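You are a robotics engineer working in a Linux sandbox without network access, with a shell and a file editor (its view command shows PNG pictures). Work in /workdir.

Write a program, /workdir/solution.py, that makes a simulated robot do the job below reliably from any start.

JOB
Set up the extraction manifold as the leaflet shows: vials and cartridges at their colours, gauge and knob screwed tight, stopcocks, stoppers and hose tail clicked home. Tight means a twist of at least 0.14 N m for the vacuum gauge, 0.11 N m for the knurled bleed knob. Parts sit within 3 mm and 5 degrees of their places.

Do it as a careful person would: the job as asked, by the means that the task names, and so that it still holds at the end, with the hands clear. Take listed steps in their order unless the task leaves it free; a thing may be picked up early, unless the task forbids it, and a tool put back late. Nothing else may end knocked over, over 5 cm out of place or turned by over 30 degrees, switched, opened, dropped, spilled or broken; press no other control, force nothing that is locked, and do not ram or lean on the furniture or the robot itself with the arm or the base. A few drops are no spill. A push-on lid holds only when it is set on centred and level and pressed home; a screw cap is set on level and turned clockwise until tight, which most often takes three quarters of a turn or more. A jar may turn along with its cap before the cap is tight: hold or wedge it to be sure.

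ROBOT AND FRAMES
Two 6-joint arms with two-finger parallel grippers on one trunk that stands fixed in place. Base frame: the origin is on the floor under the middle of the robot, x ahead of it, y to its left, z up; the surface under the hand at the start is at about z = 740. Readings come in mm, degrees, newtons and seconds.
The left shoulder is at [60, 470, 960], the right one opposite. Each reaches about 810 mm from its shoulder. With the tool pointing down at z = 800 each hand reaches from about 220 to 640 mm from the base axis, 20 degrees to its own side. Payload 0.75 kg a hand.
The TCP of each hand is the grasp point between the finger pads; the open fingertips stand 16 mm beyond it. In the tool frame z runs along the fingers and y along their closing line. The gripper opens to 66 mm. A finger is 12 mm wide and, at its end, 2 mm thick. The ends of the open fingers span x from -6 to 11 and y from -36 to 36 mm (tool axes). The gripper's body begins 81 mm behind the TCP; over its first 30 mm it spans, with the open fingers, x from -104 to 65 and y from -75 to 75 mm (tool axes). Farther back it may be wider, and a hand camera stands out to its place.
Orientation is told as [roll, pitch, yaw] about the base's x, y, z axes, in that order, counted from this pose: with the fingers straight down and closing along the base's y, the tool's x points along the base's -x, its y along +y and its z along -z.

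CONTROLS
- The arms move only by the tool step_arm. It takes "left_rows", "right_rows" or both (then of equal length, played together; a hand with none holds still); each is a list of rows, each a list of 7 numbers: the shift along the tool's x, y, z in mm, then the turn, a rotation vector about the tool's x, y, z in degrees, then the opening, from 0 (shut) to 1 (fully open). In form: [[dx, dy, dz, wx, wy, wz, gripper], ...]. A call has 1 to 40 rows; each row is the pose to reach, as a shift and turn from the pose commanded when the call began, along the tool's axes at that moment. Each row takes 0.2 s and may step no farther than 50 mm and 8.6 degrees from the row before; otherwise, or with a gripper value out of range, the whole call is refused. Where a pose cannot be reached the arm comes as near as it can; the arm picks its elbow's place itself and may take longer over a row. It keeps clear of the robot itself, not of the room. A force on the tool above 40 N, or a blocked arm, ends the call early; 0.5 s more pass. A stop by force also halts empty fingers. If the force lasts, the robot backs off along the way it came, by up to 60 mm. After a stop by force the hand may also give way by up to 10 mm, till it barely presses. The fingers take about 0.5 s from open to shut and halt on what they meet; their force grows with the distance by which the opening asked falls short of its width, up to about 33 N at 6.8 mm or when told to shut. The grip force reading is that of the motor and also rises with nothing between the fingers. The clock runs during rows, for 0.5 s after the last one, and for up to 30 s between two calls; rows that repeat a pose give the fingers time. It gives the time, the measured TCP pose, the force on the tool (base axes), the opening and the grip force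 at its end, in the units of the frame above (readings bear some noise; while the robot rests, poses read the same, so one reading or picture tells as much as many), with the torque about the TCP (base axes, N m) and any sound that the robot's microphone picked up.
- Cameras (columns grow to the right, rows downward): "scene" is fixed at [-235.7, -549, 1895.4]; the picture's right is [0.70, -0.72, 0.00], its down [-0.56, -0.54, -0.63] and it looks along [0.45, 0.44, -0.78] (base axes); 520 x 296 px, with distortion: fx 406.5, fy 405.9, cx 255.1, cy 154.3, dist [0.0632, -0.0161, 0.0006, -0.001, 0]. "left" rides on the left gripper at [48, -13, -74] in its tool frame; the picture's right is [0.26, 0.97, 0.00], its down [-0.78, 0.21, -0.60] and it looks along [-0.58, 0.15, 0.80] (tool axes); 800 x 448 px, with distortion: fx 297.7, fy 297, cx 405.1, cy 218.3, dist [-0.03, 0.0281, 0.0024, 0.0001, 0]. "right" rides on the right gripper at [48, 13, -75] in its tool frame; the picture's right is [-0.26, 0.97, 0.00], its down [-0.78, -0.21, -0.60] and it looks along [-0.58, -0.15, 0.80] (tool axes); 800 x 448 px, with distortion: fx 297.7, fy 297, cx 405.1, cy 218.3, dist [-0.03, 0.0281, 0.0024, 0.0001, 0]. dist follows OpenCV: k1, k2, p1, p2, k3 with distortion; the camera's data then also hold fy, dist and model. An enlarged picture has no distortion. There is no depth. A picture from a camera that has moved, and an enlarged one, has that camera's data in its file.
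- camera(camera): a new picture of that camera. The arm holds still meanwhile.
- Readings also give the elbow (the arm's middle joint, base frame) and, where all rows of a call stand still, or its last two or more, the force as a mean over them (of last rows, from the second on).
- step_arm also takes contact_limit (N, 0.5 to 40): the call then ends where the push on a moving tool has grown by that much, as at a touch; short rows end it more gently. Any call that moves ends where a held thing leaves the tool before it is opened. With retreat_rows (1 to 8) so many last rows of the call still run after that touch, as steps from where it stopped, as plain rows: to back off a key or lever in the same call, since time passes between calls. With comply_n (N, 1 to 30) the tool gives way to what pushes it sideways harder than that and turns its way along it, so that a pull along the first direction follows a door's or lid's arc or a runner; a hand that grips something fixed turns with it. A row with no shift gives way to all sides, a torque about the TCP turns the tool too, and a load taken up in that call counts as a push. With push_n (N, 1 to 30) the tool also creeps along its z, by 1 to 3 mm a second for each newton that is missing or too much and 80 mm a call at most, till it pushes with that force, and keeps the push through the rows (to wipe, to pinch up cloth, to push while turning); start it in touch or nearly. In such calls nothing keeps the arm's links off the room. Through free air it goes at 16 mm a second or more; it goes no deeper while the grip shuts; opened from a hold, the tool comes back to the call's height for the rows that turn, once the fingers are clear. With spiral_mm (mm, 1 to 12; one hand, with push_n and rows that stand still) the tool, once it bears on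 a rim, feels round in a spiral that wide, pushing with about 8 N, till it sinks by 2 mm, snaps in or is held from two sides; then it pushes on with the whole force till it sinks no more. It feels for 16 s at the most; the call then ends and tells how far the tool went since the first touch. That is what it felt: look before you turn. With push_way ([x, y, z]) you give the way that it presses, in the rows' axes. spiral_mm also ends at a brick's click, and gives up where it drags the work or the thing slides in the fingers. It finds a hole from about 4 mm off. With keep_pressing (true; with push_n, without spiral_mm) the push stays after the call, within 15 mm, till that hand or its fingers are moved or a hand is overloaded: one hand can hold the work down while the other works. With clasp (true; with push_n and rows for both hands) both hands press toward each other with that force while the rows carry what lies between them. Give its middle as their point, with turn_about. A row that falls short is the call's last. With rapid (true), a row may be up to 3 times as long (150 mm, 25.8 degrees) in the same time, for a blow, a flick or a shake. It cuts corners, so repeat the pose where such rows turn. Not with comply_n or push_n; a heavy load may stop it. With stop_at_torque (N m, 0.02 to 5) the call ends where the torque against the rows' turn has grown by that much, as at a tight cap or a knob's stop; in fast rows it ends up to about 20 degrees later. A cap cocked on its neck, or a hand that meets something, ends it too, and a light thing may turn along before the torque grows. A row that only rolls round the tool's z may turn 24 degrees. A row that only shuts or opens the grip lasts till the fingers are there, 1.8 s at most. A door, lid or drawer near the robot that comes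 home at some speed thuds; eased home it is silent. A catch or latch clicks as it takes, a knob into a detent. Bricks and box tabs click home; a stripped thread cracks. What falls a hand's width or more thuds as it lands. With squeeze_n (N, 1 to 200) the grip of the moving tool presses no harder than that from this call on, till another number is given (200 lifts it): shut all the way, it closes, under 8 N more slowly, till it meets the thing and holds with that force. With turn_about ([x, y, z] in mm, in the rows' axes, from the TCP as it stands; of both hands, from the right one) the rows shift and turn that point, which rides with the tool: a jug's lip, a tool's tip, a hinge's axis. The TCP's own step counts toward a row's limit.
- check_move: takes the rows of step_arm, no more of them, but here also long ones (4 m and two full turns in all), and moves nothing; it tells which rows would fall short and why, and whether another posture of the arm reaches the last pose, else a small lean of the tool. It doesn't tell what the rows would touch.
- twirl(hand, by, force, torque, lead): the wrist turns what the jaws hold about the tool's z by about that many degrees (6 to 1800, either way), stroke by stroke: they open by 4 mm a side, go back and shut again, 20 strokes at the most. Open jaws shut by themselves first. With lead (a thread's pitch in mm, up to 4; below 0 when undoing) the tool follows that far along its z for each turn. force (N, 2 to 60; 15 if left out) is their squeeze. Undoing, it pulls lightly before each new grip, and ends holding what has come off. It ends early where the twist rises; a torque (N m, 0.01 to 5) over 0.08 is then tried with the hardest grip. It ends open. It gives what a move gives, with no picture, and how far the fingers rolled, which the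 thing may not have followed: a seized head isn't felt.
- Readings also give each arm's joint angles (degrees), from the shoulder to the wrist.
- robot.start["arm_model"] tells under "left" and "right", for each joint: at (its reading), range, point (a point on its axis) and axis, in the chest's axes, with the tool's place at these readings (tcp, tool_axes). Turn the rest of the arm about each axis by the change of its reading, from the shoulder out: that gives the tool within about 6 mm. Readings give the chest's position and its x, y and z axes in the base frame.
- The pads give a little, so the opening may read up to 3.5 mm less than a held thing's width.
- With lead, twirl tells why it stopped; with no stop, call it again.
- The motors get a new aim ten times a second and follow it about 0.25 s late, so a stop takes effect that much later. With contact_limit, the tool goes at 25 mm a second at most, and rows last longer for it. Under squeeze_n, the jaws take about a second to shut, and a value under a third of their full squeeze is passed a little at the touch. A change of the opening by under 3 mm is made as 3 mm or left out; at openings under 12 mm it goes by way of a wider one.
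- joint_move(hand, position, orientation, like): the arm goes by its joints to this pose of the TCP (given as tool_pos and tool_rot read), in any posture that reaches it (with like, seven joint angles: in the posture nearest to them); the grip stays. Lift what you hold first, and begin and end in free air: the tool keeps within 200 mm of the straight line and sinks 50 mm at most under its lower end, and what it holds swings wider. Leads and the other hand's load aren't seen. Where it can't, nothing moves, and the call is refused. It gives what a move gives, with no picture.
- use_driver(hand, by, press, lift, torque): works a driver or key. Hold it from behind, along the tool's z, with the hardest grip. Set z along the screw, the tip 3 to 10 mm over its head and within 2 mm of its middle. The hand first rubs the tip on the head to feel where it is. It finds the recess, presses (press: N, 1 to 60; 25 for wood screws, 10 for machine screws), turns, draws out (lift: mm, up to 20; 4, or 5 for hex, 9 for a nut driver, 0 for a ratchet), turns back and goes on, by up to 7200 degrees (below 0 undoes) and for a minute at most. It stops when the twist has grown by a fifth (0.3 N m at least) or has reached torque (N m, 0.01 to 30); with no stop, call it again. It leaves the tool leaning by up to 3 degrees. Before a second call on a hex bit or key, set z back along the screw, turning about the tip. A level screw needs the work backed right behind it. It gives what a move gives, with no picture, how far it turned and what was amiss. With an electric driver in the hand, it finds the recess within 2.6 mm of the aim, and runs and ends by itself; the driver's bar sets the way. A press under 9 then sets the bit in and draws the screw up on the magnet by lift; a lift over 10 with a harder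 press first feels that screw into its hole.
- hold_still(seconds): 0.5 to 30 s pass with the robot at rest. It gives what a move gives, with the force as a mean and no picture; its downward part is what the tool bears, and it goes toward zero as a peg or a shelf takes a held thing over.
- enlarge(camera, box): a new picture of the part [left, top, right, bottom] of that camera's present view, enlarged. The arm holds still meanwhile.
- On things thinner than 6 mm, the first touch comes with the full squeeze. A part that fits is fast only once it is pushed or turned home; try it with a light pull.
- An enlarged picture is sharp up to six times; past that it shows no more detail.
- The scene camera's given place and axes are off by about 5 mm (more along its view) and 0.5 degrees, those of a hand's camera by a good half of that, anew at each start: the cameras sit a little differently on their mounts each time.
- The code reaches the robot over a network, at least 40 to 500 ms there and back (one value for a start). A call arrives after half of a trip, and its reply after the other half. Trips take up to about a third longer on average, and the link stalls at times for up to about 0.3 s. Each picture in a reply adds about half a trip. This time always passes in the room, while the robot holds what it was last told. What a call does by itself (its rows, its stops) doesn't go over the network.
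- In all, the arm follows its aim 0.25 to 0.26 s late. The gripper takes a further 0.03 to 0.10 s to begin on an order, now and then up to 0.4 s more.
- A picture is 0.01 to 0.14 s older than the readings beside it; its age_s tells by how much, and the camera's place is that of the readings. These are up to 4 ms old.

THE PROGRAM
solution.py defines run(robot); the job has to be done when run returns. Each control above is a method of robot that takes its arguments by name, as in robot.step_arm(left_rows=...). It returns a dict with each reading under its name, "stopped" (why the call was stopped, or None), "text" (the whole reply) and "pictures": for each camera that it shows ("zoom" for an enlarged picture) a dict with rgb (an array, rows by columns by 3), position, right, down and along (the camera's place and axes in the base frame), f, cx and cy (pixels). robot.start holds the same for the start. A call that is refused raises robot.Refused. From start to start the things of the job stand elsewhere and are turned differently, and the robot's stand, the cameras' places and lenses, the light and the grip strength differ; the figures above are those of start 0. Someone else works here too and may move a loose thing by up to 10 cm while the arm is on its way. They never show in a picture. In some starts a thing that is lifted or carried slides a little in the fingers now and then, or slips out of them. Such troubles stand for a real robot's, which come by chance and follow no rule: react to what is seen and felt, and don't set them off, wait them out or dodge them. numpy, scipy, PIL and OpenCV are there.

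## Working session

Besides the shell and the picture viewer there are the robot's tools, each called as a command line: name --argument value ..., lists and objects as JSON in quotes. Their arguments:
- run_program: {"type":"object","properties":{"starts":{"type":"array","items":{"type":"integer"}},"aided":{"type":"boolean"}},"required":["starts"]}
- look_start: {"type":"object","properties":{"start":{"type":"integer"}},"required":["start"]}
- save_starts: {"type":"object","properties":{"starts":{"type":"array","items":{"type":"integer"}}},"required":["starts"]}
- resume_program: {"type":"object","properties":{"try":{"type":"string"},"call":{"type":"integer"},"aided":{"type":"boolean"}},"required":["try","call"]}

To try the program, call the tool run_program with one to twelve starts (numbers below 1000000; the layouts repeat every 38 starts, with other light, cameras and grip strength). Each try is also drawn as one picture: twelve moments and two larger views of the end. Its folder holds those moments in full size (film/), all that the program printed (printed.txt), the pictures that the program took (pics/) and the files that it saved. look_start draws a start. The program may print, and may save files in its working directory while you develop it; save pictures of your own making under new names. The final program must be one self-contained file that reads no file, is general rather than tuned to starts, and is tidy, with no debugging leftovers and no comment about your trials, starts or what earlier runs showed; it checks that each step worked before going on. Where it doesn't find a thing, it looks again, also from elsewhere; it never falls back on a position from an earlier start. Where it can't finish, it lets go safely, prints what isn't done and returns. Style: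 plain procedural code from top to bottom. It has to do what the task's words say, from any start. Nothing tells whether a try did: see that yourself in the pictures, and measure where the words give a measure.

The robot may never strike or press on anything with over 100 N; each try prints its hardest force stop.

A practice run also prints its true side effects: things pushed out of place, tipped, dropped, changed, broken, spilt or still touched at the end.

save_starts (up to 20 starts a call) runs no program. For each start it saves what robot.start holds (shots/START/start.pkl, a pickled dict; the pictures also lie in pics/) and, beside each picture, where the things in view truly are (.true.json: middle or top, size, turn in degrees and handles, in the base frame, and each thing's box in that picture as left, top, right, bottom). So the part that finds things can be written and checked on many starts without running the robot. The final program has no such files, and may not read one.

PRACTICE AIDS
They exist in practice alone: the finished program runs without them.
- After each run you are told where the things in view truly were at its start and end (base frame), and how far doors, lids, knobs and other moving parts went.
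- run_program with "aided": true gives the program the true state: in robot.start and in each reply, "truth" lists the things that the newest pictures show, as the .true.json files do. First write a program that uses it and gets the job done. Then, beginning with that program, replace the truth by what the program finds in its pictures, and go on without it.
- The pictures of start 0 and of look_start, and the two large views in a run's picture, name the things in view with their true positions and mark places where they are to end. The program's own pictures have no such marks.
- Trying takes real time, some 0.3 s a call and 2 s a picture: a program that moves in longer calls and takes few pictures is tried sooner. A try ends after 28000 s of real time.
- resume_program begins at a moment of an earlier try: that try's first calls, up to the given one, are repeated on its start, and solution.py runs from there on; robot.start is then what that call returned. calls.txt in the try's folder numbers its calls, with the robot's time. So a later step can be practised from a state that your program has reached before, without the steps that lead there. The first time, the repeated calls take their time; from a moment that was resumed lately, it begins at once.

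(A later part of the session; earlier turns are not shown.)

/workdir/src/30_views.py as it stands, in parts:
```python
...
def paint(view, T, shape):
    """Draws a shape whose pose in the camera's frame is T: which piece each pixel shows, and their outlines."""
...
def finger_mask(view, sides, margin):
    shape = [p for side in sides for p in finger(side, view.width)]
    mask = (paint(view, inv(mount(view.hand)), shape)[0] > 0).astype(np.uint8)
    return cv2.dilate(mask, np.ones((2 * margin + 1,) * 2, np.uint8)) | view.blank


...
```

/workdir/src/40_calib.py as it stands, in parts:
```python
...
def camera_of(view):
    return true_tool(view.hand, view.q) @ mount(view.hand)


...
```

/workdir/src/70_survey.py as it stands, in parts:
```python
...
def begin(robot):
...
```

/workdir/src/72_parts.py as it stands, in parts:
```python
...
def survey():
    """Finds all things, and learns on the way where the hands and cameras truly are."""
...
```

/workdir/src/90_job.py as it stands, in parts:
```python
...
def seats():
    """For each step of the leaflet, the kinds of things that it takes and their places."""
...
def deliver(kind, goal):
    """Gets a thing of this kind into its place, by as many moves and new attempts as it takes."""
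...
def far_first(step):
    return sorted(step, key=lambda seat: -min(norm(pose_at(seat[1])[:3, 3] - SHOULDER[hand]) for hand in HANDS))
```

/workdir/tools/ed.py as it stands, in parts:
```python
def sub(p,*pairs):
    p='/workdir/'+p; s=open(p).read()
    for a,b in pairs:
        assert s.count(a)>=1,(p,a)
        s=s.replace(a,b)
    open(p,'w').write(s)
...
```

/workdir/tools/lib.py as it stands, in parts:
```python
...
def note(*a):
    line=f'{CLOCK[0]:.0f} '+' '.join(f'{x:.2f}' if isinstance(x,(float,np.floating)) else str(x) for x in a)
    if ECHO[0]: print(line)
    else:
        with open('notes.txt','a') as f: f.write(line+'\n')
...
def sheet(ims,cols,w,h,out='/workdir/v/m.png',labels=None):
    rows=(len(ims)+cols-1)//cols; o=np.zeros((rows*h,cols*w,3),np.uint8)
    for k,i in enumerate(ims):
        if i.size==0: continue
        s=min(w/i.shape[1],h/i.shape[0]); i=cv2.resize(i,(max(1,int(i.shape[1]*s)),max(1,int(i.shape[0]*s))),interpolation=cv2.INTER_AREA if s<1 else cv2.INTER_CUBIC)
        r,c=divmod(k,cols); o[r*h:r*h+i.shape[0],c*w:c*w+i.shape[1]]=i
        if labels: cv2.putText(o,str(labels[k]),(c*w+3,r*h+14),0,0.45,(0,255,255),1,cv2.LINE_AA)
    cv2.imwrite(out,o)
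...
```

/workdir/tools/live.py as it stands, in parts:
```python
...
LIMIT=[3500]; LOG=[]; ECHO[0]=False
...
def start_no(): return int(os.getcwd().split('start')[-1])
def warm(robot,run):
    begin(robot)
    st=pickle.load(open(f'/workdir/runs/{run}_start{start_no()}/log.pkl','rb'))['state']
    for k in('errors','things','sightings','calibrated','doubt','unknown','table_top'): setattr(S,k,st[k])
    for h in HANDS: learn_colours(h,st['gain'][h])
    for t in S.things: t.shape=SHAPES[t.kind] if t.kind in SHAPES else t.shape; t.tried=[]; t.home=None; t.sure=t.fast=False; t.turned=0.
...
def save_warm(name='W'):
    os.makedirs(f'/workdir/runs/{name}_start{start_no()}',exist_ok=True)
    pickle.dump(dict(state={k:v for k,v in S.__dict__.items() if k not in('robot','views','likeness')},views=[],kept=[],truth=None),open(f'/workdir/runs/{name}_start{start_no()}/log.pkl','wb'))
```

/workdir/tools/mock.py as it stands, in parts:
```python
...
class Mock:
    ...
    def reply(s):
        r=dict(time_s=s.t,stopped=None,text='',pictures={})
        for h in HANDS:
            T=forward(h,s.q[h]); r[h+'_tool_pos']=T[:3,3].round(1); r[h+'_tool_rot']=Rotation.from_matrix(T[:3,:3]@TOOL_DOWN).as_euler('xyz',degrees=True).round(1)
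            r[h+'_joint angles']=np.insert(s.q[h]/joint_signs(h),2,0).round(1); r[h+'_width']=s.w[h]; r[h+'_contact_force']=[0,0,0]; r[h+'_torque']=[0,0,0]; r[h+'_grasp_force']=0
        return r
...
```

```bash
cd /workdir; cat src/90_job.py; cat tools/live.py tools/mock.py tools/t_plan.py tools/ed.py tools/brief.sh
```

```text
# ------------------------------------------------------------------ when things go otherwise

def relocate(plate):
    """Finds a plate anew near where it was; tells whether it has moved."""
    before, chamber = plate.T, known("chamber")[0]
    heights = {TABLE}
    if plate.kind in SEAT_HEIGHTS and within(chamber, plate.T[:2, 3], 40):
        heights.add(TABLE + SEAT_HEIGHTS[plate.kind])
    for attempt in range(4):
        point = middle_of(plate) + np.r_[S.random.normal(0, 25 * attempt, 2), 0]
        for view in close_views(point, 1, 1, S.things, (250 + 40 * attempt, 330 + 40 * attempt), 15):
            if not refit_plate(view, plate):
                fits = [(seek_plate(plate.kind, view, before[:2, 3] + [[-150], [150]], z), z) for z in heights]
                fit, height = max(fits, key=lambda f: f[0].share if f[0] else 0)
                if not fit:
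                    continue
                move_plate(plate, fit.T)
                plate.stay = Record(height=height)
                for closer in close_views(middle_of(plate), 1, 1.3, S.things, (220, 280)):
                    refit_plate(closer, plate)
            return norm(gap(before, plate.T) * [1, 1, 1, 100, 100, 100]) > 4
    raise Trouble(f"the {plate.kind} is nowhere to be seen")


def look_again(thing):
    """Looks closely where a thing should be, and seeks it if it isn't there."""
    if thing.kind in PLATES:
        relocate(thing)
        return
    fit = inspect(thing.kind, middle_of(thing), True, thing)
    under = [t for t in S.things if t.kind in ("tray", "chamber") and within(t, thing.T[:2, 3], 0)]
    if not fit and under and relocate(under[0]):
        fit = inspect(thing.kind, middle_of(thing), True, thing)
    if fit:
        take_fit(thing, fit)
        thing.sure = True
    else:
        S.things = [t for t in S.things if t is not thing]
        search(middle_of(thing))


def lay(hand, place):
    """Lets go of the held thing, which has been put in its place."""
    held = S.held[hand]
    thing, seat = held.thing, pose_at(place)
    let_go(hand)
    thing.tried = []
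    thing.T, thing.mode, thing.sure = pose(swing(thing.T[:3, 2], seat[:3, 2]) @ thing.T[:3, :3], seat[:3, 3]), place.mode, False
    if thing.kind in PLATES:
        thing.T, thing.stay = seat, Record(height=TABLE + SEAT_HEIGHTS[thing.kind] * bool(place.plate))


def set_aside(hand):
    """Puts the held thing down wherever the hand can."""
    thing = S.held[hand].thing
    places = [place_on(None, thing.origin, 0)] if thing.kind in PLATES else free_holes(thing) + free_spots(thing, 40)
    place = min(places, key=lambda p: rate_turns(hand, p)[1].min() + p.cost)
    put(hand, place)
    lay(hand, place)


def withdraw(hand):
    """Backs a hand out of whatever it may be touching."""
    ease(hand)
    held = S.held[hand]
    if held and not gripping(hand, held.radius):
        S.held[hand], S.load[hand] = None, 0.
    if not S.held[hand] and S.opening[hand] == 0:
        set_fingers(hand, min(FULL_OPENING, S.width[hand] + 14))
    ways = np.array([shift(0, 0, 20) @ tool(hand), tool(hand) @ shift(0, 0, -30)][:1 if S.held[hand] else 2])
    q = joints_for(hand, ways)
    q = q[leeway(q) > -3 * DEG]
    if len(q) and room_at(hand, S.q[hand][None])[0] < 15:
        follow(hand, q[room_at(hand, q).argmax()][None], 7, learn=False)
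    resync(hand)


# ------------------------------------------------------------------ the job

SEAT_HEIGHTS = {"carrier": 8., "cover": 91.}
CARRIER_FLOOR = 4.


def seats():
    """For each step of the leaflet, the kinds of things that it takes and their places."""
    chamber, carrier, cover = (known(kind)[0] for kind in ("chamber", "carrier", "cover"))
    return [[("hose tail", place_on(chamber, shift(*STUDS["hose tail"], BLOCK_TOP), 9.6))],
            [(kind, place_on(chamber, shift(*STUDS[kind], BLOCK_TOP + thread.turns * thread.pitch), 10.9 - thread.turns * thread.pitch, 22))
             for kind, thread in THREADS.items()],
            [("carrier", place_on(chamber, shift(0, 0, SEAT_HEIGHTS["carrier"]), RIM - SEAT_HEIGHTS["carrier"], 128))],
            [(colour + " vial", place_on(carrier, shift(*at, CARRIER_FLOOR), CARRIER_TOP - CARRIER_FLOOR, 122)) for colour, at in PORTS.items()],
            [("cover", place_on(chamber, shift(0, 0, SEAT_HEIGHTS["cover"]), RIM - SEAT_HEIGHTS["cover"], 44))],
            [("stopper", place_on(cover, shift(*at, PORT_TOP - 8), 8)) for at in SPARE_PORTS],
            [("stopcock", place_on(cover, shift(*at, PORT_TOP - 8), 8)) for at in PORTS.values()],
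            [(colour + " cartridge", place_on(cover, shift(*at, PORT_TOP + 20), 10)) for colour, at in PORTS.items()]]


def in_place(thing, goal):
    off = gap(pose_at(goal), thing.T)
    note("  off", thing.kind, off * [1, 1, 1, 57, 57, 57])
    if thing.kind in THREADS:
        off[2] -= np.clip(off[2], goal.sunk - 10.9, 0)
    if thing.kind in SNAPPING:
        off[2] -= np.clip(off[2], 0, 1.5)
    near = 1.9 if thing.kind == "carrier" else 2.6
    return norm(off[:2]) < near and abs(off[2]) < 3 and norm(off[3:] * [1, 1, thing.kind in KEYED]) < (2 if thing.kind in PLATES else 6) * DEG


def next_thing(kind, goal):
    """The thing of this kind to go on with: one that is already at the goal or on its way, else the handiest."""
    if not any(not t.home for t in known(kind)):
        search()
    loose = [t for t in known(kind) if not t.home]
    if not loose:
        raise Trouble(f"no {kind} is to be found")
    return min(loose, key=lambda t: (norm(t.T[:3, 3] - pose_at(goal)[:3, 3]) > 15, len(t.tried), -t.T[2, 2] // .5))


def carry(thing, goal):
    """Takes a thing one move nearer to its goal; tells whether it is now there."""
    kind, move = thing.kind, plan(thing, goal)
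    hand, final = move.hand, move.place is goal
    if kind in PLATES:
        if thing.stay.height == TABLE:
            thing.origin = thing.T
        activate(hand)
        travel(hand, joints_for(hand, shift(0, 0, goal.lift) @ pose_at(goal) @ inv(move.G)))
        if not refit(hand, goal.plate):
            relocate(goal.plate)
    take(thing, move)
    put(hand, move.place)
    if final and kind in SNAPPING:
        thing.fast = press(hand, S.held[hand].grip[:3, 3], (14, 19, 23, 27))
    lay(hand, move.place)
    if not refit(hand, thing) and not thing.fast:
        raise Trouble(f"the {kind} has not stayed where it was put")
    if final and kind == "carrier":
        seen = thing.T
        refit_plate(take_view(hand, outline(goal.plate), 1), goal.plate)
        thing.T = seen
    if final and not in_place(thing, goal) and not thing.fast:
        raise Trouble(f"the {kind} does not sit in its place")
    return final


def advance(thing, goal):
    """Does the next thing that a part or plate needs; tells whether it is now in its place and fast."""
    kind = thing.kind
    if kind in RESTS and not thing.sure and (kind == "stopcock" or thing.T[2, 2] < .9):
        look_again(thing)
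        return False
    if not in_place(thing, goal) and not carry(thing, goal):
        return False
    if kind in SNAPPING and not thing.fast and not tamp(thing):
        raise Trouble(f"the {kind} has not clicked home")
    if kind in THREADS:
        screw(thing)
    return True


def deliver(kind, goal):
    """Gets a thing of this kind into its place, by as many moves and new attempts as it takes."""
    troubles, doubted = 0, None
    for _ in range(24):
        thing = None
        try:
            for hand in HANDS:
                if S.held[hand]:
                    set_aside(hand)
            if doubted:
                doubted, lost = None, doubted
                look_again(lost)
            thing = next_thing(kind, goal)
            S.tag = kind
            if advance(thing, goal):
                thing.home = goal
                note("DONE", kind)
                return
        except Trouble as trouble:
            note("!!", trouble)
            troubles += 1
            if troubles > 6:
                raise
            doubted = thing or doubted
            for hand in HANDS:
                if hand == nearest_hand(tool(hand)[:3, 3]) and norm(tool(hand)[:3, 3] - PARKING[hand]) > 40:
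                    withdraw(hand)
    raise Trouble(f"the {kind} could not be brought to its place")


def far_first(step):
    return sorted(step, key=lambda seat: -min(norm(pose_at(seat[1])[:3, 3] - SHOULDER[hand]) for hand in HANDS))
"""dev harness for live experiments"""
import sys; sys.path.insert(0,'/workdir/tools')
from lib import *
import lib, resource
LIMIT=[3500]; LOG=[]; ECHO[0]=False
class Rec:
    def __init__(s,robot): s.r=robot; s.start=robot.start; s.Refused=robot.Refused
    def __getattr__(s,k):
        def f(**kw):
            t=time.time(); r=getattr(s.r,k)(**kw)
            LOG.append((k,kw,{a:b for a,b in r.items() if a!='pictures'},time.time()-t)); CLOCK[0]=r.get('time_s',CLOCK[0])
            x=' | '.join(l for l in r.get('text','').split('\n') if l and not l.startswith(('left_','right_','chest','truth','time_s','left joints allow','right joints allow','stops so far')))
            if CLOCK[0]>LIMIT[0]: raise RuntimeError('dev time limit')
            if x and k not in('camera','enlarge'): note('   >>',len(LOG),k,x[:400])
            return r
        return f
def save(**extra): pickle.dump(dict(log=LOG,**extra),open('log.pkl','wb'))
def extra_text(r): return ' | '.join(l for l in r['text'].split('\n') if not l.startswith(('left_','right_','chest','truth')))
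ALL=[]
_take=take_view
def _logged(*a,**k):
    v=_take(*a,**k); v.n=len(ALL); v.tag=getattr(S,'tag',''); v.truth=LOG[-1][2].get('truth')
    d={a:b for a,b in v.__dict__.items() if a not in('rgb','hidden','maps','blank')}; d['png']=cv2.imencode('.png',v.rgb,[cv2.IMWRITE_PNG_COMPRESSION,1])[1]; d['blank']=np.packbits(v.blank); d['call']=len(LOG); ALL.append(d); return v
lib.take_view=take_view=_logged
def dump(**extra):
    st={k:v for k,v in S.__dict__.items() if k not in('robot','views','likeness')}
    pickle.dump(dict(log=LOG,views=ALL,state=st,kept=[v.n for v in S.views],truth=S.robot.start.get('truth'),**extra),open('log.pkl','wb'))
def truth_of(name): return [o for o in S.robot.start['truth'] if name in o['name']]

def all_truth():
    T={}
    for r in [S.robot.start]+[l[2] for l in LOG]:
        for o in r.get('truth') or []: T[(o['name'],*o['centre'])]=o
    return list(T.values())
def guarded(fn):
    import traceback
    def run(robot):
        try: fn(Rec(robot))
        except Exception: print("".join(traceback.format_exc().splitlines(True)[-1:])); note(traceback.format_exc())
        print('cpu',round(time.process_time()),'calls',len(LOG),'MB',resource.getrusage(0).ru_maxrss//1000); dump()
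    return run
def start_no(): return int(os.getcwd().split('start')[-1])
def warm(robot,run):
    begin(robot)
    st=pickle.load(open(f'/workdir/runs/{run}_start{start_no()}/log.pkl','rb'))['state']
    for k in('errors','things','sightings','calibrated','doubt','unknown','table_top'): setattr(S,k,st[k])
    for h in HANDS: learn_colours(h,st['gain'][h])
    for t in S.things: t.shape=SHAPES[t.kind] if t.kind in SHAPES else t.shape; t.tried=[]; t.home=None; t.sure=t.fast=False; t.turned=0.
MOCK='/tmp/m_start' in os.getcwd()
def save_warm(name='W'):
    os.makedirs(f'/workdir/runs/{name}_start{start_no()}',exist_ok=True)
    pickle.dump(dict(state={k:v for k,v in S.__dict__.items() if k not in('robot','views','likeness')},views=[],kept=[],truth=None),open(f'/workdir/runs/{name}_start{start_no()}/log.pkl','wb'))
"""dev: a kinematic stand-in for the robot, to catch plain errors"""
import sys; sys.path.insert(0,'/workdir/tools')
from lib import *
class Mock:
    class Refused(Exception): pass
    def __init__(s,n):
        s.start=pickle.load(open(f'/workdir/shots/{n}/start.pkl','rb')); s.t=0; s.n=0
        s.q={h:joint_reading(s.start,h) for h in HANDS}; s.aim=dict(s.q); s.w={h:66. for h in HANDS}; s.stop={h:0. for h in HANDS}
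    def reply(s):
        r=dict(time_s=s.t,stopped=None,text='',pictures={})
        for h in HANDS:
            T=forward(h,s.q[h]); r[h+'_tool_pos']=T[:3,3].round(1); r[h+'_tool_rot']=Rotation.from_matrix(T[:3,:3]@TOOL_DOWN).as_euler('xyz',degrees=True).round(1)
            r[h+'_joint angles']=np.insert(s.q[h]/joint_signs(h),2,0).round(1); r[h+'_width']=s.w[h]; r[h+'_contact_force']=[0,0,0]; r[h+'_torque']=[0,0,0]; r[h+'_grasp_force']=0
        return r
    def go(s,h,aim):
        s.aim[h]=aim; sag,fr=lag(h,s.q[h]); s.q[h]=np.clip(s.q[h],aim-sag-fr,aim-sag+fr); s.t+=.2
    def step_arm(s,left_rows=None,right_rows=None,**k):
        text=''
        for h,rows in(('left',left_rows),('right',right_rows)):
            if rows is None: continue
            assert 1<=len(rows)<=40; T0=forward(h,s.aim[h]); rows=np.array(rows,float); d=np.diff(np.vstack([np.zeros(7),rows]),axis=0)
            assert np.isfinite(rows).all() and norm(d[:,:3]).max()<=50 and norm(d[:,3:6]).max()<=8.6 and 0<=rows[:,6].min() and rows[:,6].max()<=1
            for r in rows:
                a=backward_near(h,T0@nudge(r[:6]*[1,1,1,DEG,DEG,DEG]),s.aim[h])
                if not np.isfinite(a).all(): text='out of reach'; break
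                s.go(h,a); s.w[h]=r[6]*66 if r[6]>0 else s.stop[h]
        s.t+=.8; s.n+='stop_at_torque' in k
        return {**s.reply(),'text':text,'stopped':'torque' if 'stop_at_torque' in k and s.n%5 in(3,4) else None}
    def joint_move(s,hand,position,orientation,like=None):
        s.go(hand,backward_near(hand,pose(Rotation.from_euler('xyz',orientation,degrees=True).as_matrix()@TOOL_DOWN,position),s.q[hand])); return s.reply()
    def hold_still(s,seconds): s.t+=seconds; return s.reply()
    def twirl(s,**k): return s.reply()
    def check_move(s,**k): return s.reply()
    def camera(s,camera,name=None,z=1):
        p=dict(s.start['pictures'][camera]); T=forward(camera,s.q[camera])@S.given_mount[camera]; s.t+=.6
        p.update(position=T[:3,3],right=T[:3,0],down=T[:3,1],along=T[:3,2]); return {'pictures':{name or camera:p}}
    def enlarge(s,camera,box):
        assert 0<=box[0]<box[2]<=800 and 0<=box[1]<box[3]<=448,box
        return s.camera(camera,'zoom')
if __name__=='__main__':
    n=int(sys.argv[1]); os.makedirs(f'/tmp/m_start{n}',exist_ok=True); os.chdir(f'/tmp/m_start{n}'); os.system('rm -f notes.txt')
    G={}; exec(compile(open('/workdir/solution.py').read(),'solution.py','exec'),G); m=Mock(n); import lib
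    _reach=lib.reach_for
    def reach_for(thing,move): m.stop[move.hand]=2*move.radius-1; return _reach(thing,move)
    lib.reach_for=reach_for; _refit=lib.refit; _plate=lib.refit_plate; _insp=lib.inspect; _press=lib.press; _grip=lib.check_grip
    def refit(hand,thing): T=thing.T; _refit(hand,thing); thing.T=T; return True
    def refit_plate(v,p): T=p.T; _plate(v,p); lib.move_plate(p,T); return True
    def inspect(k,p,e,t=None): _insp(k,p,e,t); return Record(T=t.T,mode=t.mode,rating=1.)
    def press(*a): _press(*a); S.heard='snap'; return True
    def check_grip(h): g=S.held[h].grip; _grip(h); S.held[h].grip=g; return True
    lib.refit=refit; lib.refit_plate=refit_plate; lib.inspect=inspect; lib.press=press; lib.check_grip=check_grip
    G['run'](m); print('mock time',round(m.t))
import sys; sys.path.insert(0,'/workdir/tools')
from lib import *
import lib
from layouts import layout
def from_truth(n):
    restore('W_start0'); S.errors={h:np.zeros(15) for h in HANDS}; keep=[t for t in S.things if t.kind=='leaflet']; S.things=[]
    for o in layout(n):
        w=o['name'].split(); k=next((k for k in SHAPES if all(x in w for x in k.split())),None)
        if 'gauge' in w: k='gauge'
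        if k is None: print('?',o['name']); continue
        c=np.array(o['centre']); yaw=o['yaw']*DEG; z=o['foot_top_z'][0]
        if k in PLATES: S.things.append(Record(kind=k,shape=SHAPES[k],T=level(*c[:2],740,yaw)@shift(-54*(k=='chamber'),0,0)))
        elif k in RESTS:
            modes=[m for m in RESTS[k] if (m.name in('lying',))==(o['tilt']>45)]
            m=next((m for m in modes if bool(m.sunk)==(745<z<754)),modes[0])
            S.things.append(Record(kind=k,shape=SHAPES[k],T=level(*c[:2],758 if z>745 else 740,yaw if o['tilt']>45 else S.random.uniform(0,6))@m.T,mode=m))
    return S.things
def play(verbose=True):
    for h in HANDS: S.q[h]=joints_for(h,pose(about(2,SIDE[h]*.5)@TOOL_DOWN,PARKING[h]))
    done=[]
    for t in S.things: t.tried=[]
    for step in seats():
        for kind,g in sorted(step,key=lambda s:-min(norm(pose_at(s[1])[:3,3]-SHOULDER[h]) for h in HANDS)):
            t=next((t for t in known(kind) if not any(t is d for d in done)),None)
            if t is None: continue
            done.append(t)
            for n in range(5):
                t0=time.time()
                try: m=plan(t,g)
                except Trouble as e: print('   !!!!',t.kind,e,getattr(t,'mode',Record(name='')).name,t.T[:3,3]); break
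                if time.time()-t0>4: print('     ',round(time.time()-t0,1),'s')
                t.T=pose_at(m.place); t.mode=m.place.mode or Record(name='port')
                if m.place is g: break
            t.T=pose_at(g)
if __name__=='__main__':
    for n in sys.argv[1:]:
        restore(f'W_start{n}'); S.grips={}; S.load=dict.fromkeys(HANDS,0.); print('=====',n); play()
def sub(p,*pairs):
    p='/workdir/'+p; s=open(p).read()
    for a,b in pairs:
        assert s.count(a)>=1,(p,a)
        s=s.replace(a,b)
    open(p,'w').write(s)
def swap(p,start,end,new):
    p='/workdir/'+p; s=open(p).read(); i=s.index(start); j=s.index(end,i+1) if end else len(s)
    open(p,'w').write(s[:i]+new+s[j:])
#!/bin/bash
# brief.sh RUN_startN [extra grep pattern]: the main events
grep -e '!!' -e DONE -e '>>' -e missed -e ' plan ' -e '^[0-9]* stroke' -e Error ${2:+-e "$2"} /workdir/runs/$1/notes.txt | sed 's/; the commanded pose is now the measured one//; s/stopped in row [0-9]* ([a-z]* hand)://; s/step_arm//' | cut -c1-${W:-135} | awk '/missed/{m=m" "$3; next} {if(m)print "   missed"m; m=""; print}'
```

```bash
cd /workdir; cat tools/lib.py; ls runs | tr '\n' ' '; cat > solution.py <<'E'
import sys; sys.path.insert(0,'/workdir/tools')
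from live import *
@guarded
def run(robot):
    warm(robot,'W')
    for step in seats():
        for kind,g in far_first(step): deliver(kind,g)
E
sed -i 's/^LIMIT=\[3500\]/LIMIT=[5000]/' tools/live.py; time python tools/mock.py 0; tail -30 /tmp/m_start0/notes.txt | cut -c1-200
```

```text
"""dev: load the src parts as one namespace"""
import glob, sys, pickle, time, json, os
os.environ.setdefault('OMP_NUM_THREADS','1'); os.environ.setdefault('OPENBLAS_NUM_THREADS','1')
import numpy as np, cv2
np.set_printoptions(precision=2,suppress=True,linewidth=190)
cv2.setNumThreads(1)
NOTES=[]; ECHO=[True]; CLOCK=[0]
def note(*a):
    line=f'{CLOCK[0]:.0f} '+' '.join(f'{x:.2f}' if isinstance(x,(float,np.floating)) else str(x) for x in a)
    if ECHO[0]: print(line)
    else:
        with open('notes.txt','a') as f: f.write(line+'\n')
for _f in sorted(glob.glob('/workdir/src/[0-9]*.py')): exec(compile(open(_f).read(),_f,'exec'),globals())
def overlay(view,T,shape,im=None,k=1,marks=True,reach=3):
    im=cv2.resize(view.rgb[...,::-1],None,fx=k,fy=k,interpolation=cv2.INTER_CUBIC) if im is None else im
    e=find_edges(view,T,shape,reach); uv=pixels(view,apply(T,e.X))
    for p,t,w in zip(uv,e.target,e.weight):
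        good=w>.4 and norm(p-t)<1+view.f/900
        cv2.circle(im,tuple(np.rint(((p+.5)*k-.5)*16).astype(int)),12,(0,255,0) if good else (255,0,255),-1,cv2.LINE_AA,4)
    return im
def crop(view,T,shape,im,k=1,m=15):
    uv=pixels(view,apply(T,np.vstack([p.points for p in shape])))*k
    a=np.maximum(uv.min(0)-m,0).astype(int); b=(uv.max(0)+m).astype(int)
    return im[a[1]:max(b[1],a[1]+1),a[0]:max(b[0],a[0]+1)]
def sheet(ims,cols,w,h,out='/workdir/v/m.png',labels=None):
    rows=(len(ims)+cols-1)//cols; o=np.zeros((rows*h,cols*w,3),np.uint8)
    for k,i in enumerate(ims):
        if i.size==0: continue
        s=min(w/i.shape[1],h/i.shape[0]); i=cv2.resize(i,(max(1,int(i.shape[1]*s)),max(1,int(i.shape[0]*s))),interpolation=cv2.INTER_AREA if s<1 else cv2.INTER_CUBIC)
        r,c=divmod(k,cols); o[r*h:r*h+i.shape[0],c*w:c*w+i.shape[1]]=i
        if labels: cv2.putText(o,str(labels[k]),(c*w+3,r*h+14),0,0.45,(0,255,255),1,cv2.LINE_AA)
    cv2.imwrite(out,o)
def load_run(run,names=None):
    import ana
    L=pickle.load(open(f'/workdir/runs/{run}/log.pkl','rb')); st=L[0][2]
    S.errors={h:np.zeros(15) for h in HANDS}; S.gain={h:np.ones(3) for h in HANDS}; S.sightings=[]; S.calibrated=False; S.likeness={}; S.shyness=.01
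    S.given_mount={h:inv(tool_reading(st,h))@picture_pose(st['pictures'][h]) for h in HANDS}
    V=[]
    for p in ana.pics(run):
        h=p['hand']
        if h=='scene': continue
        v=make_view(h,p,backward_near(h,picture_pose(p)@inv(S.given_mount[h]),joint_reading(p['rd'],h)),p['rd'][h+'_width']); v.name=p.get('name'); v.zoom=p['zoom']; v.truth=p.get('truth'); V.append(v)
    for h in HANDS:
        if any(v.hand==h for v in V): learn_colours(h,table_gain([v for v in V if v.hand==h]))
    return st,V
def grid_(l,w,n,m,at=(0,0)): return np.stack(np.meshgrid(np.linspace(-l/2,l/2,n),np.linspace(-w/2,w/2,m)),-1).reshape(-1,2)+at
def ring_(l,w,n,m,at=(0,0)):
    g=grid_(l,w,n,m); return g[(abs(g[:,0])>l/2-1)|(abs(g[:,1])>w/2-1)]+at
def tune(fn,x0,V,Ts,free_pose=True,reaches=(5,3,2),sig=3.,names=None):
    """shape dimensions from views; Ts: poses in the cameras' frames"""
    x=np.array(x0,float); x0=x.copy(); Ts=list(Ts); n=len(x)
    for reach in reaches:
        sh=fn(x); N=np.eye(n)/sig**2; g=(x0-x)/sig**2; res=[]; var=[fn(x+.05*d) for d in np.eye(n)]
        for k,v in enumerate(V):
            if free_pose: Ts[k]=fit_shape([v],[np.eye(4)],sh,Ts[k],spread(Ts[k],5,2),(reach,)).T
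            T=Ts[k]; e=find_edges(v,T,sh,reach)
            if len(e.X)<5: continue
            miss,Jp=edge_equations(v,T,e); uv=pixels(v,apply(T,e.X))
            def dist(p):
                H=cv2.convexHull(pixels(v,apply(T,p.points)).astype(np.float32)); return np.array([cv2.pointPolygonTest(H,(float(a),float(b)),True) for a,b in uv])
            D=np.array([dist(p) for p in sh]); own=abs(D).argmin(0); J=np.zeros((len(uv),n))
            for j in range(n):
                for i,p in enumerate(var[j]):
                    if (own==i).any() and not np.array_equal(p.points,sh[i].points): J[own==i,j]=((dist(p)-D[i])/.05)[own==i]
            w=e.weight/(1+(miss/(reach/3))**2); A=np.c_[J,Jp]; H=A.T@(A*w[:,None]); b=A.T@(w*miss)
            if free_pose:
                K=H[:n,n:]@np.linalg.inv(H[n:,n:]+np.linalg.inv(spread(T,5,2))); N+=H[:n,:n]-K@H[n:,:n]; g+=b[:n]-K@b[n:]
            else: N+=H[:n,:n]; g+=b[:n]
            res+=list(abs(miss[e.weight>.5]))
        x=x+np.linalg.solve(N,g)
    print('tuned',x,'+-',np.sqrt(np.diag(np.linalg.inv(N)))*.5,'res',np.round(np.median(res),2),len(res))
    return x,Ts
def restore(run):
    D=pickle.load(open(f'/workdir/runs/{run}/log.pkl','rb')); S.__dict__.clear(); S.__dict__.update(D['state']); S.likeness={}
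    for h in S.gain: learn_colours(h,S.gain[h])
    V=[]
    for d in D['views']:
        v=Record(**{k:x for k,x in d.items() if k not in('png','blank')}); v.rgb=cv2.imdecode(d['png'],1); v.blank=np.unpackbits(d['blank']).reshape(448,800); v.maps={}; v.hidden=finger_mask(v,(-1,1),3); V.append(v)
    S.views=[V[k] for k in D['kept']]
    for t in S.things: t.shape=SHAPES[t.kind] if t.kind in SHAPES else t.shape
    return D,V
def report_cal(free=True,rows=True):
    if free:
        for t in S.things:
            if t.kind in PLATES: t.stay.slack=spread(t.T,[100,100,10],[.1,.1,50])
    calibrate(8)
    for h in HANDS: print(h,S.errors[h]*np.r_[[57.3]*9,1,1,1,[57.3]*3])
    print({t.kind:np.round(t.stay.T[2,3]-t.stay.height,1).item() for t in S.things if t.kind in PLATES})
    for s in S.sightings:
        if s.plate:
            m=gap(s.stay.T,true_tool(s.hand,s.q)@mount(s.hand)@s.seen); 
            if rows: print(s.hand,s.plate.kind,round(s.misfit,1),np.r_[s.stay.T[:3,:3]@m[:3],s.stay.T[:3,:3]@m[3:]/DEG],weight_torque(s.hand,s.q)[1:3])
    print('misfit',np.percentile([s.misfit for s in S.sightings],[50,80,100]))
def probe(*a): pass
002_start1 004_start0 005_start0 006_start0 007_start0 007_start11 007_start3 007_start5 007_start7 007_start9 008_start0 008_start7 009_start0 010_start0 010_start3 011_start3 012_start0 012_start30 012_start7 013_start0 014_start0 014_start30 014_start7 015_start0 015_start30 015_start7 016_start0 016_start30 016_start7 017_start0 017_start30 017_start7 018_start0 018_start14 018_start21 018_start30 018_start7 018_start8 019_start0 019_start7 019_start8 020_start0 020_start7 020_start8 021_start0 021_start14 021_start21 021_start3 021_start7 021_start8 W_start0 W_start14 W_start21 W_start3 W_start30 W_start7 W_start8 lib.Trouble: the knob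 does not get tight

cpu 32 calls 1071 MB 222
mock time 2495
2430   stroke 60.00 3360.04 STOP [0, 0, 0] [0, 0, 0] [ 0.   -0.04 -0.02]
2431   refit knob 0.00 0.25 51 [-3.42  4.53  0.03] [ 0.17  0.55 -0.06] [ -0.01   0.     1.   779.58]
2442   stroke 60.00 3420.04 None [0, 0, 0] [0, 0, 0] [ 0.   -0.04 -0.02]
2443   refit knob 0.00 0.25 51 [-3.59  4.35  0.01] [ 0.23  0.65 -0.03] [ -0.01   0.     1.   779.56]
2453   stroke 60.00 3480.04 None [0, 0, 0] [0, 0, 0] [ 0.   -0.04 -0.02]
2454   refit knob 0.00 0.25 51 [-3.55  4.26 -0.  ] [ 0.04  0.45 -0.02] [ -0.01   0.     1.   779.55]
2464   stroke 60.00 3540.05 None [0, 0, 0] [0, 0, 0] [ 0.   -0.04 -0.02]
2465   refit knob 0.00 0.25 51 [-3.43  4.3  -0.03] [-0.07  0.27  0.38] [ -0.    -0.     1.   779.53]
2475   stroke 60.00 3600.05 STOP [0, 0, 0] [0, 0, 0] [ 0.   -0.04 -0.02]
2476   refit knob 0.00 0.25 51 [-3.55  4.26 -0.  ] [ 0.04  0.45 -0.02] [ -0.01   0.     1.   779.55]
2488   stroke 60.00 3660.05 STOP [0, 0, 0] [0, 0, 0] [ 0.   -0.04 -0.02]
2489   refit knob 0.00 0.25 51 [-3.42  4.53  0.03] [ 0.17  0.55 -0.06] [ -0.01   0.     1.   779.58]
2495 !! the knob does not get tight
2495 Traceback (most recent call last):
  File "/workdir/tools/live.py", line 38, in run
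    try: fn(Rec(robot))
         ~~^^^^^^^^^^^^
  File "solution.py", line 7, in run
    for kind,g in far_first(step): deliver(kind,g)
                                   ~~~~~~~^^^^^^^^
  File "/workdir/src/90_job.py", line 177, in deliver
    if advance(thing, goal):
       ~~~~~~~^^^^^^^^^^^^^
  File "/workdir/src/90_job.py", line 159, in advance
    screw(thing)
    ~~~~~^^^^^^^
  File "/workdir/src/80_handle.py", line 335, in screw
    raise Trouble(f"the {thing.kind} does not get tight")
lib.Trouble: the knob does not get tight

real	0m33.055s
user	0m31.527s
sys	0m0.394s
```

```bash
cd /workdir; python - <<'E'
import sys; sys.path.insert(0,'tools')
from ed import *
sub('tools/mock.py',("        text=''\n","        text=''\n        if 'stop_at_torque' in k and s.thing.turned>2*np.pi*THREADS[s.thing.kind].turns-.3: s.t+=1; return {**s.reply(),'stopped':'torque'}\n"),
 ("'stopped':'torque' if 'stop_at_torque' in k and s.n%5 in(3,4) else None}","'stopped':None}"),
 ("def reach_for(thing,move): m.stop","def reach_for(thing,move): m.thing=thing; m.stop"))
E
time python tools/mock.py 0; tools/brief.sh ../../tmp/m_start0 | cut -c1-170
```

```text
cpu 68 calls 761 MB 349
mock time 1595
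17 plan hose tail left tilt -60 height 11.00 grip 1.95 take 4.17 total 9.49 direct 9.49 False
65 DONE hose tail
65 plan knob left tilt 40 height 20.00 grip 1.48 take 3.19 total 4.98 direct 4.98 False
   missed -1.74
115 stroke knob left 8.73 90.00 -20
408 DONE knob
420 plan gauge right tilt 130 height 3.00 grip 2.56 take 3.55 total 17.40 direct inf ('lying', array([281.,  40., 762.]))
470 plan gauge left tilt -50 height 33.00 grip 1.93 take 5.84 total 8.69 direct 8.69 False
511 stroke gauge left 5.27 180.00 0
640 DONE gauge
640 plan carrier left tilt 0 height 76.00 grip 0.68 take 1.05 total 1.79 direct 1.79 False
703 DONE carrier
703 plan red vial left tilt 0 height 83.00 grip 0.98 take 1.40 total 2.48 direct 2.48 False
753 DONE red vial
753 plan yellow vial left tilt 0 height 77.00 grip 0.76 take 1.10 total 2.39 direct 2.39 False
805 DONE yellow vial
805 plan green vial left tilt 0 height 77.00 grip 0.76 take 1.10 total 2.39 direct 2.39 False
851 DONE green vial
851 plan blue vial left tilt 0 height 77.00 grip 0.76 take 1.11 total 2.40 direct 2.40 False
892 DONE blue vial
892 plan cover left tilt 10 height 50.75 grip 0.89 take 1.27 total 1.71 direct 1.71 False
946 DONE cover
946 plan stopper right tilt 30 height 21.50 grip 1.36 take 2.58 total 3.84 direct 3.84 False
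992 DONE stopper
992 plan stopper left tilt 20 height 21.50 grip 1.41 take 2.59 total 3.54 direct 3.54 False
1034 DONE stopper
1047 plan stopcock right tilt 20 height 34.50 grip 1.41 take 4.52 total 5.30 direct 5.30 False
1085 DONE stopcock
1094 plan stopcock right tilt 30 height 34.50 grip 1.36 take 2.67 total 4.41 direct 4.41 False
1142 DONE stopcock
1150 plan stopcock right tilt 0 height 29.80 grip 1.07 take 1.73 total 6.20 direct inf ('plugged', array([326., -76., 750.]))
1192 plan stopcock left tilt 20 height 29.80 grip 1.04 take 1.86 total 2.82 direct 2.82 False
1235 DONE stopcock
1254 plan stopcock right tilt -40 height 25.10 grip 1.68 take 4.38 total 10.69 direct inf ('plugged', array([ 323., -120.,  751.]))
1303 plan stopcock left tilt 30 height 34.50 grip 1.36 take 2.04 total 3.16 direct 3.16 False
1344 DONE stopcock
1344 plan red cartridge right tilt 20 height 25.00 grip 0.70 take 1.59 total 2.43 direct 2.43 False
1386 DONE red cartridge
1386 plan yellow cartridge right tilt 40 height 41.67 grip 0.82 take 2.49 total 5.42 direct 5.42 False
1421 DONE yellow cartridge
1421 plan green cartridge right tilt 40 height 41.67 grip 0.82 take 2.20 total 7.26 direct inf ('plugged', array([326., -76., 748.]))
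1461 plan green cartridge left tilt 30 height 33.33 grip 0.59 take 1.52 total 2.66 direct 2.66 False
1509 DONE green cartridge
1509 plan blue cartridge right tilt 10 height 33.33 grip 0.63 take 1.06 total 5.48 direct inf ('plugged', array([326., -76., 748.]))
1550 plan blue cartridge left tilt 30 height 33.33 grip 0.59 take 1.52 total 2.79 direct 2.79 False
1594 DONE blue cartridge
real	1m8.496s
user	1m6.867s
sys	0m1.140s
```

```bash
cd /workdir; df -h . | tail -1; free -m; du -sh runs; cat tools/show.py; python - <<'E'
import sys; sys.path.insert(0,'tools')
from ed import *
sub('tools/live.py',("d['png']=cv2.imencode('.png',v.rgb,[cv2.IMWRITE_PNG_COMPRESSION,1])[1]; d['blank']=np.packbits(v.blank);","os.makedirs('views',exist_ok=True); cv2.imwrite(f'views/{v.n}.png',np.dstack([v.rgb,v.blank]),[cv2.IMWRITE_PNG_COMPRESSION,1]); d['T']={id(t):(t.kind,t.T) for t in S.things}; d['held']=S.held[v.hand] and (S.held[v.hand].thing.kind,S.held[v.hand].grip); d['t']=CLOCK[0];"))
sub('tools/lib.py',("v.rgb=cv2.imdecode(d['png'],1); v.blank=np.unpackbits(d['blank']).reshape(448,800); v.maps={}; v.hidden=finger_mask(v,(-1,1),3); V.append(v)",
 "v.maps={}; V.append(v)\n        if 'png' in d: v.rgb=cv2.imdecode(d['png'],1); v.blank=np.unpackbits(d['blank']).reshape(448,800); v.hidden=finger_mask(v,(-1,1),3)\n        elif only is None or v.n in only: im=cv2.imread(f'/workdir/runs/{run}/views/{v.n}.png',-1); v.rgb=im[...,:3].copy(); v.blank=im[...,3].copy(); v.hidden=finger_mask(v,(-1,1),3)"),
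 ("def restore(run):","def restore(run,only=None):"))
E
```

```text
/dev/vda        252G  4.6G   77G   6% /
               total        used        free      shared  buff/cache   available
Mem:            3984         352        3364          13         500        3631
Swap:              0           0           0
2.7G	runs
"""dev: show.py RUN n n n ... : a sheet of logged views; without numbers a list"""
import sys; sys.path.insert(0,'/workdir/tools')
from lib import *
os.system('rm -f /workdir/v/m.png'); ims=[]; labels=[]; args=sys.argv[1:]; cols=3
for a in args:
    if 'start' in a:
        D=pickle.load(open(f'/workdir/runs/{a}/log.pkl','rb')); run=a
        if a==args[-1]:
            for d in D['views']: print(d['n'],d['hand'][0],round(D['log'][d['call']-1][2].get('time_s',0) or max(l[2].get('time_s',0) for l in D['log'][:d['call']])),d['tag'],round(d['f']/298,1),end='; ')
    elif a[0]=='c': cols=int(a[1:])
    else:
        d=D['views'][int(a)]; ims.append(cv2.imdecode(d['png'],1)[...,::-1]); labels.append(f"{run[:3]}/{run.split('start')[1]} #{a} {d['tag']}")
if ims: w=1600//cols; sheet(ims,cols,w,int(w*.56),labels=labels)
```

```bash
cd /workdir; cat > tools/show.py <<'E'
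"""dev: show.py [cN] [o] RUN n n n ... : a sheet of logged views (o: with believed outlines); without numbers a list; tN = first view at/after time N"""
import sys; sys.path.insert(0,'/workdir/tools')
from lib import *
os.system('rm -f /workdir/v/m.png'); ims=[]; labels=[]; args=sys.argv[1:]; cols=3; over=False
for a in args:
    if 'start' in a:
        D,V=restore(a,[]); run=a
        if a==args[-1]:
            for d in D['views']: print(d['n'],d['hand'][0],round(d['t']),d['tag'],round(d['f']/298,1),end='; ')
    elif a[0]=='c': cols=int(a[1:])
    elif a=='o': over=True
    else:
        if a[0]=='t': lo,_,hi=a[1:].partition('-'); ns=[v.n for v in V if float(lo)-.5<=v.t<=float(hi or lo)+.5]
        elif '-' in a: ns=range(int(a.split('-')[0]),int(a.split('-')[1])+1)
        else: ns=[int(a)]
        for n in ns:
            v=V[n]; im=cv2.imread(f'/workdir/runs/{run}/views/{n}.png',-1); v.rgb=im[...,:3].copy(); im=im[...,2::-1].copy()
            if over:
                for k,T in v.T.values():
                    for _,_,uv in paint(v,inv(camera_of(v))@T,SHAPES[k])[1]: cv2.polylines(im,[np.rint(uv.clip(-1e4,1e4)*16).astype(np.int32)],True,(0,255,0),1,cv2.LINE_AA,4)
            ims.append(im); labels.append(f"{run[:3]}/{run.split('start')[1]} #{n} t{v.t:.0f} {v.tag}")
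if ims: w=min(800,1600//cols); sheet(ims,cols,w,int(w*.56),labels=labels)
E
cat >> src/90_job.py <<'E'


def clear_hands():
    for hand in HANDS:
        for action in (withdraw, set_aside, let_go, park):
            try:
                if S.held[hand] or action in (withdraw, park):
                    action(hand)
            except Trouble as trouble:
                print(trouble)


def run(robot):
    undone = ["all steps"]
    try:
        begin(robot)
        survey()
        jobs = [seat for step in seats() for seat in far_first(step)]
        for number, (kind, goal) in enumerate(jobs):
            undone = [kind for kind, _ in jobs[number:]]
            deliver(kind, goal)
        print("The manifold is set up.")
    except Trouble as trouble:
        print(f"Stopped: {trouble}. Not done: {', '.join(undone)}.")
    clear_hands()
E
cat > solution.py <<'E'
import sys; sys.path.insert(0,'/workdir/tools')
from live import *
@guarded
def run(robot):
    n=start_no(); LIMIT[0]=1250
    if n in (0,7,8,3,14,21): warm(robot,'W')
    else: begin(robot); survey(); save_warm()
    for step in (seats()[:2] if n in (7,21) else seats()[2:]):
        for kind,g in far_first(step):
            try: deliver(kind,g)
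            except Trouble as e: note('!!!! GIVEN UP',e)
    clear_hands()
E
time python tools/mock.py 7
```

```text
cpu 17 calls 277 MB 298
mock time 611
real	0m17.366s
user	0m16.295s
sys	0m0.729s
```

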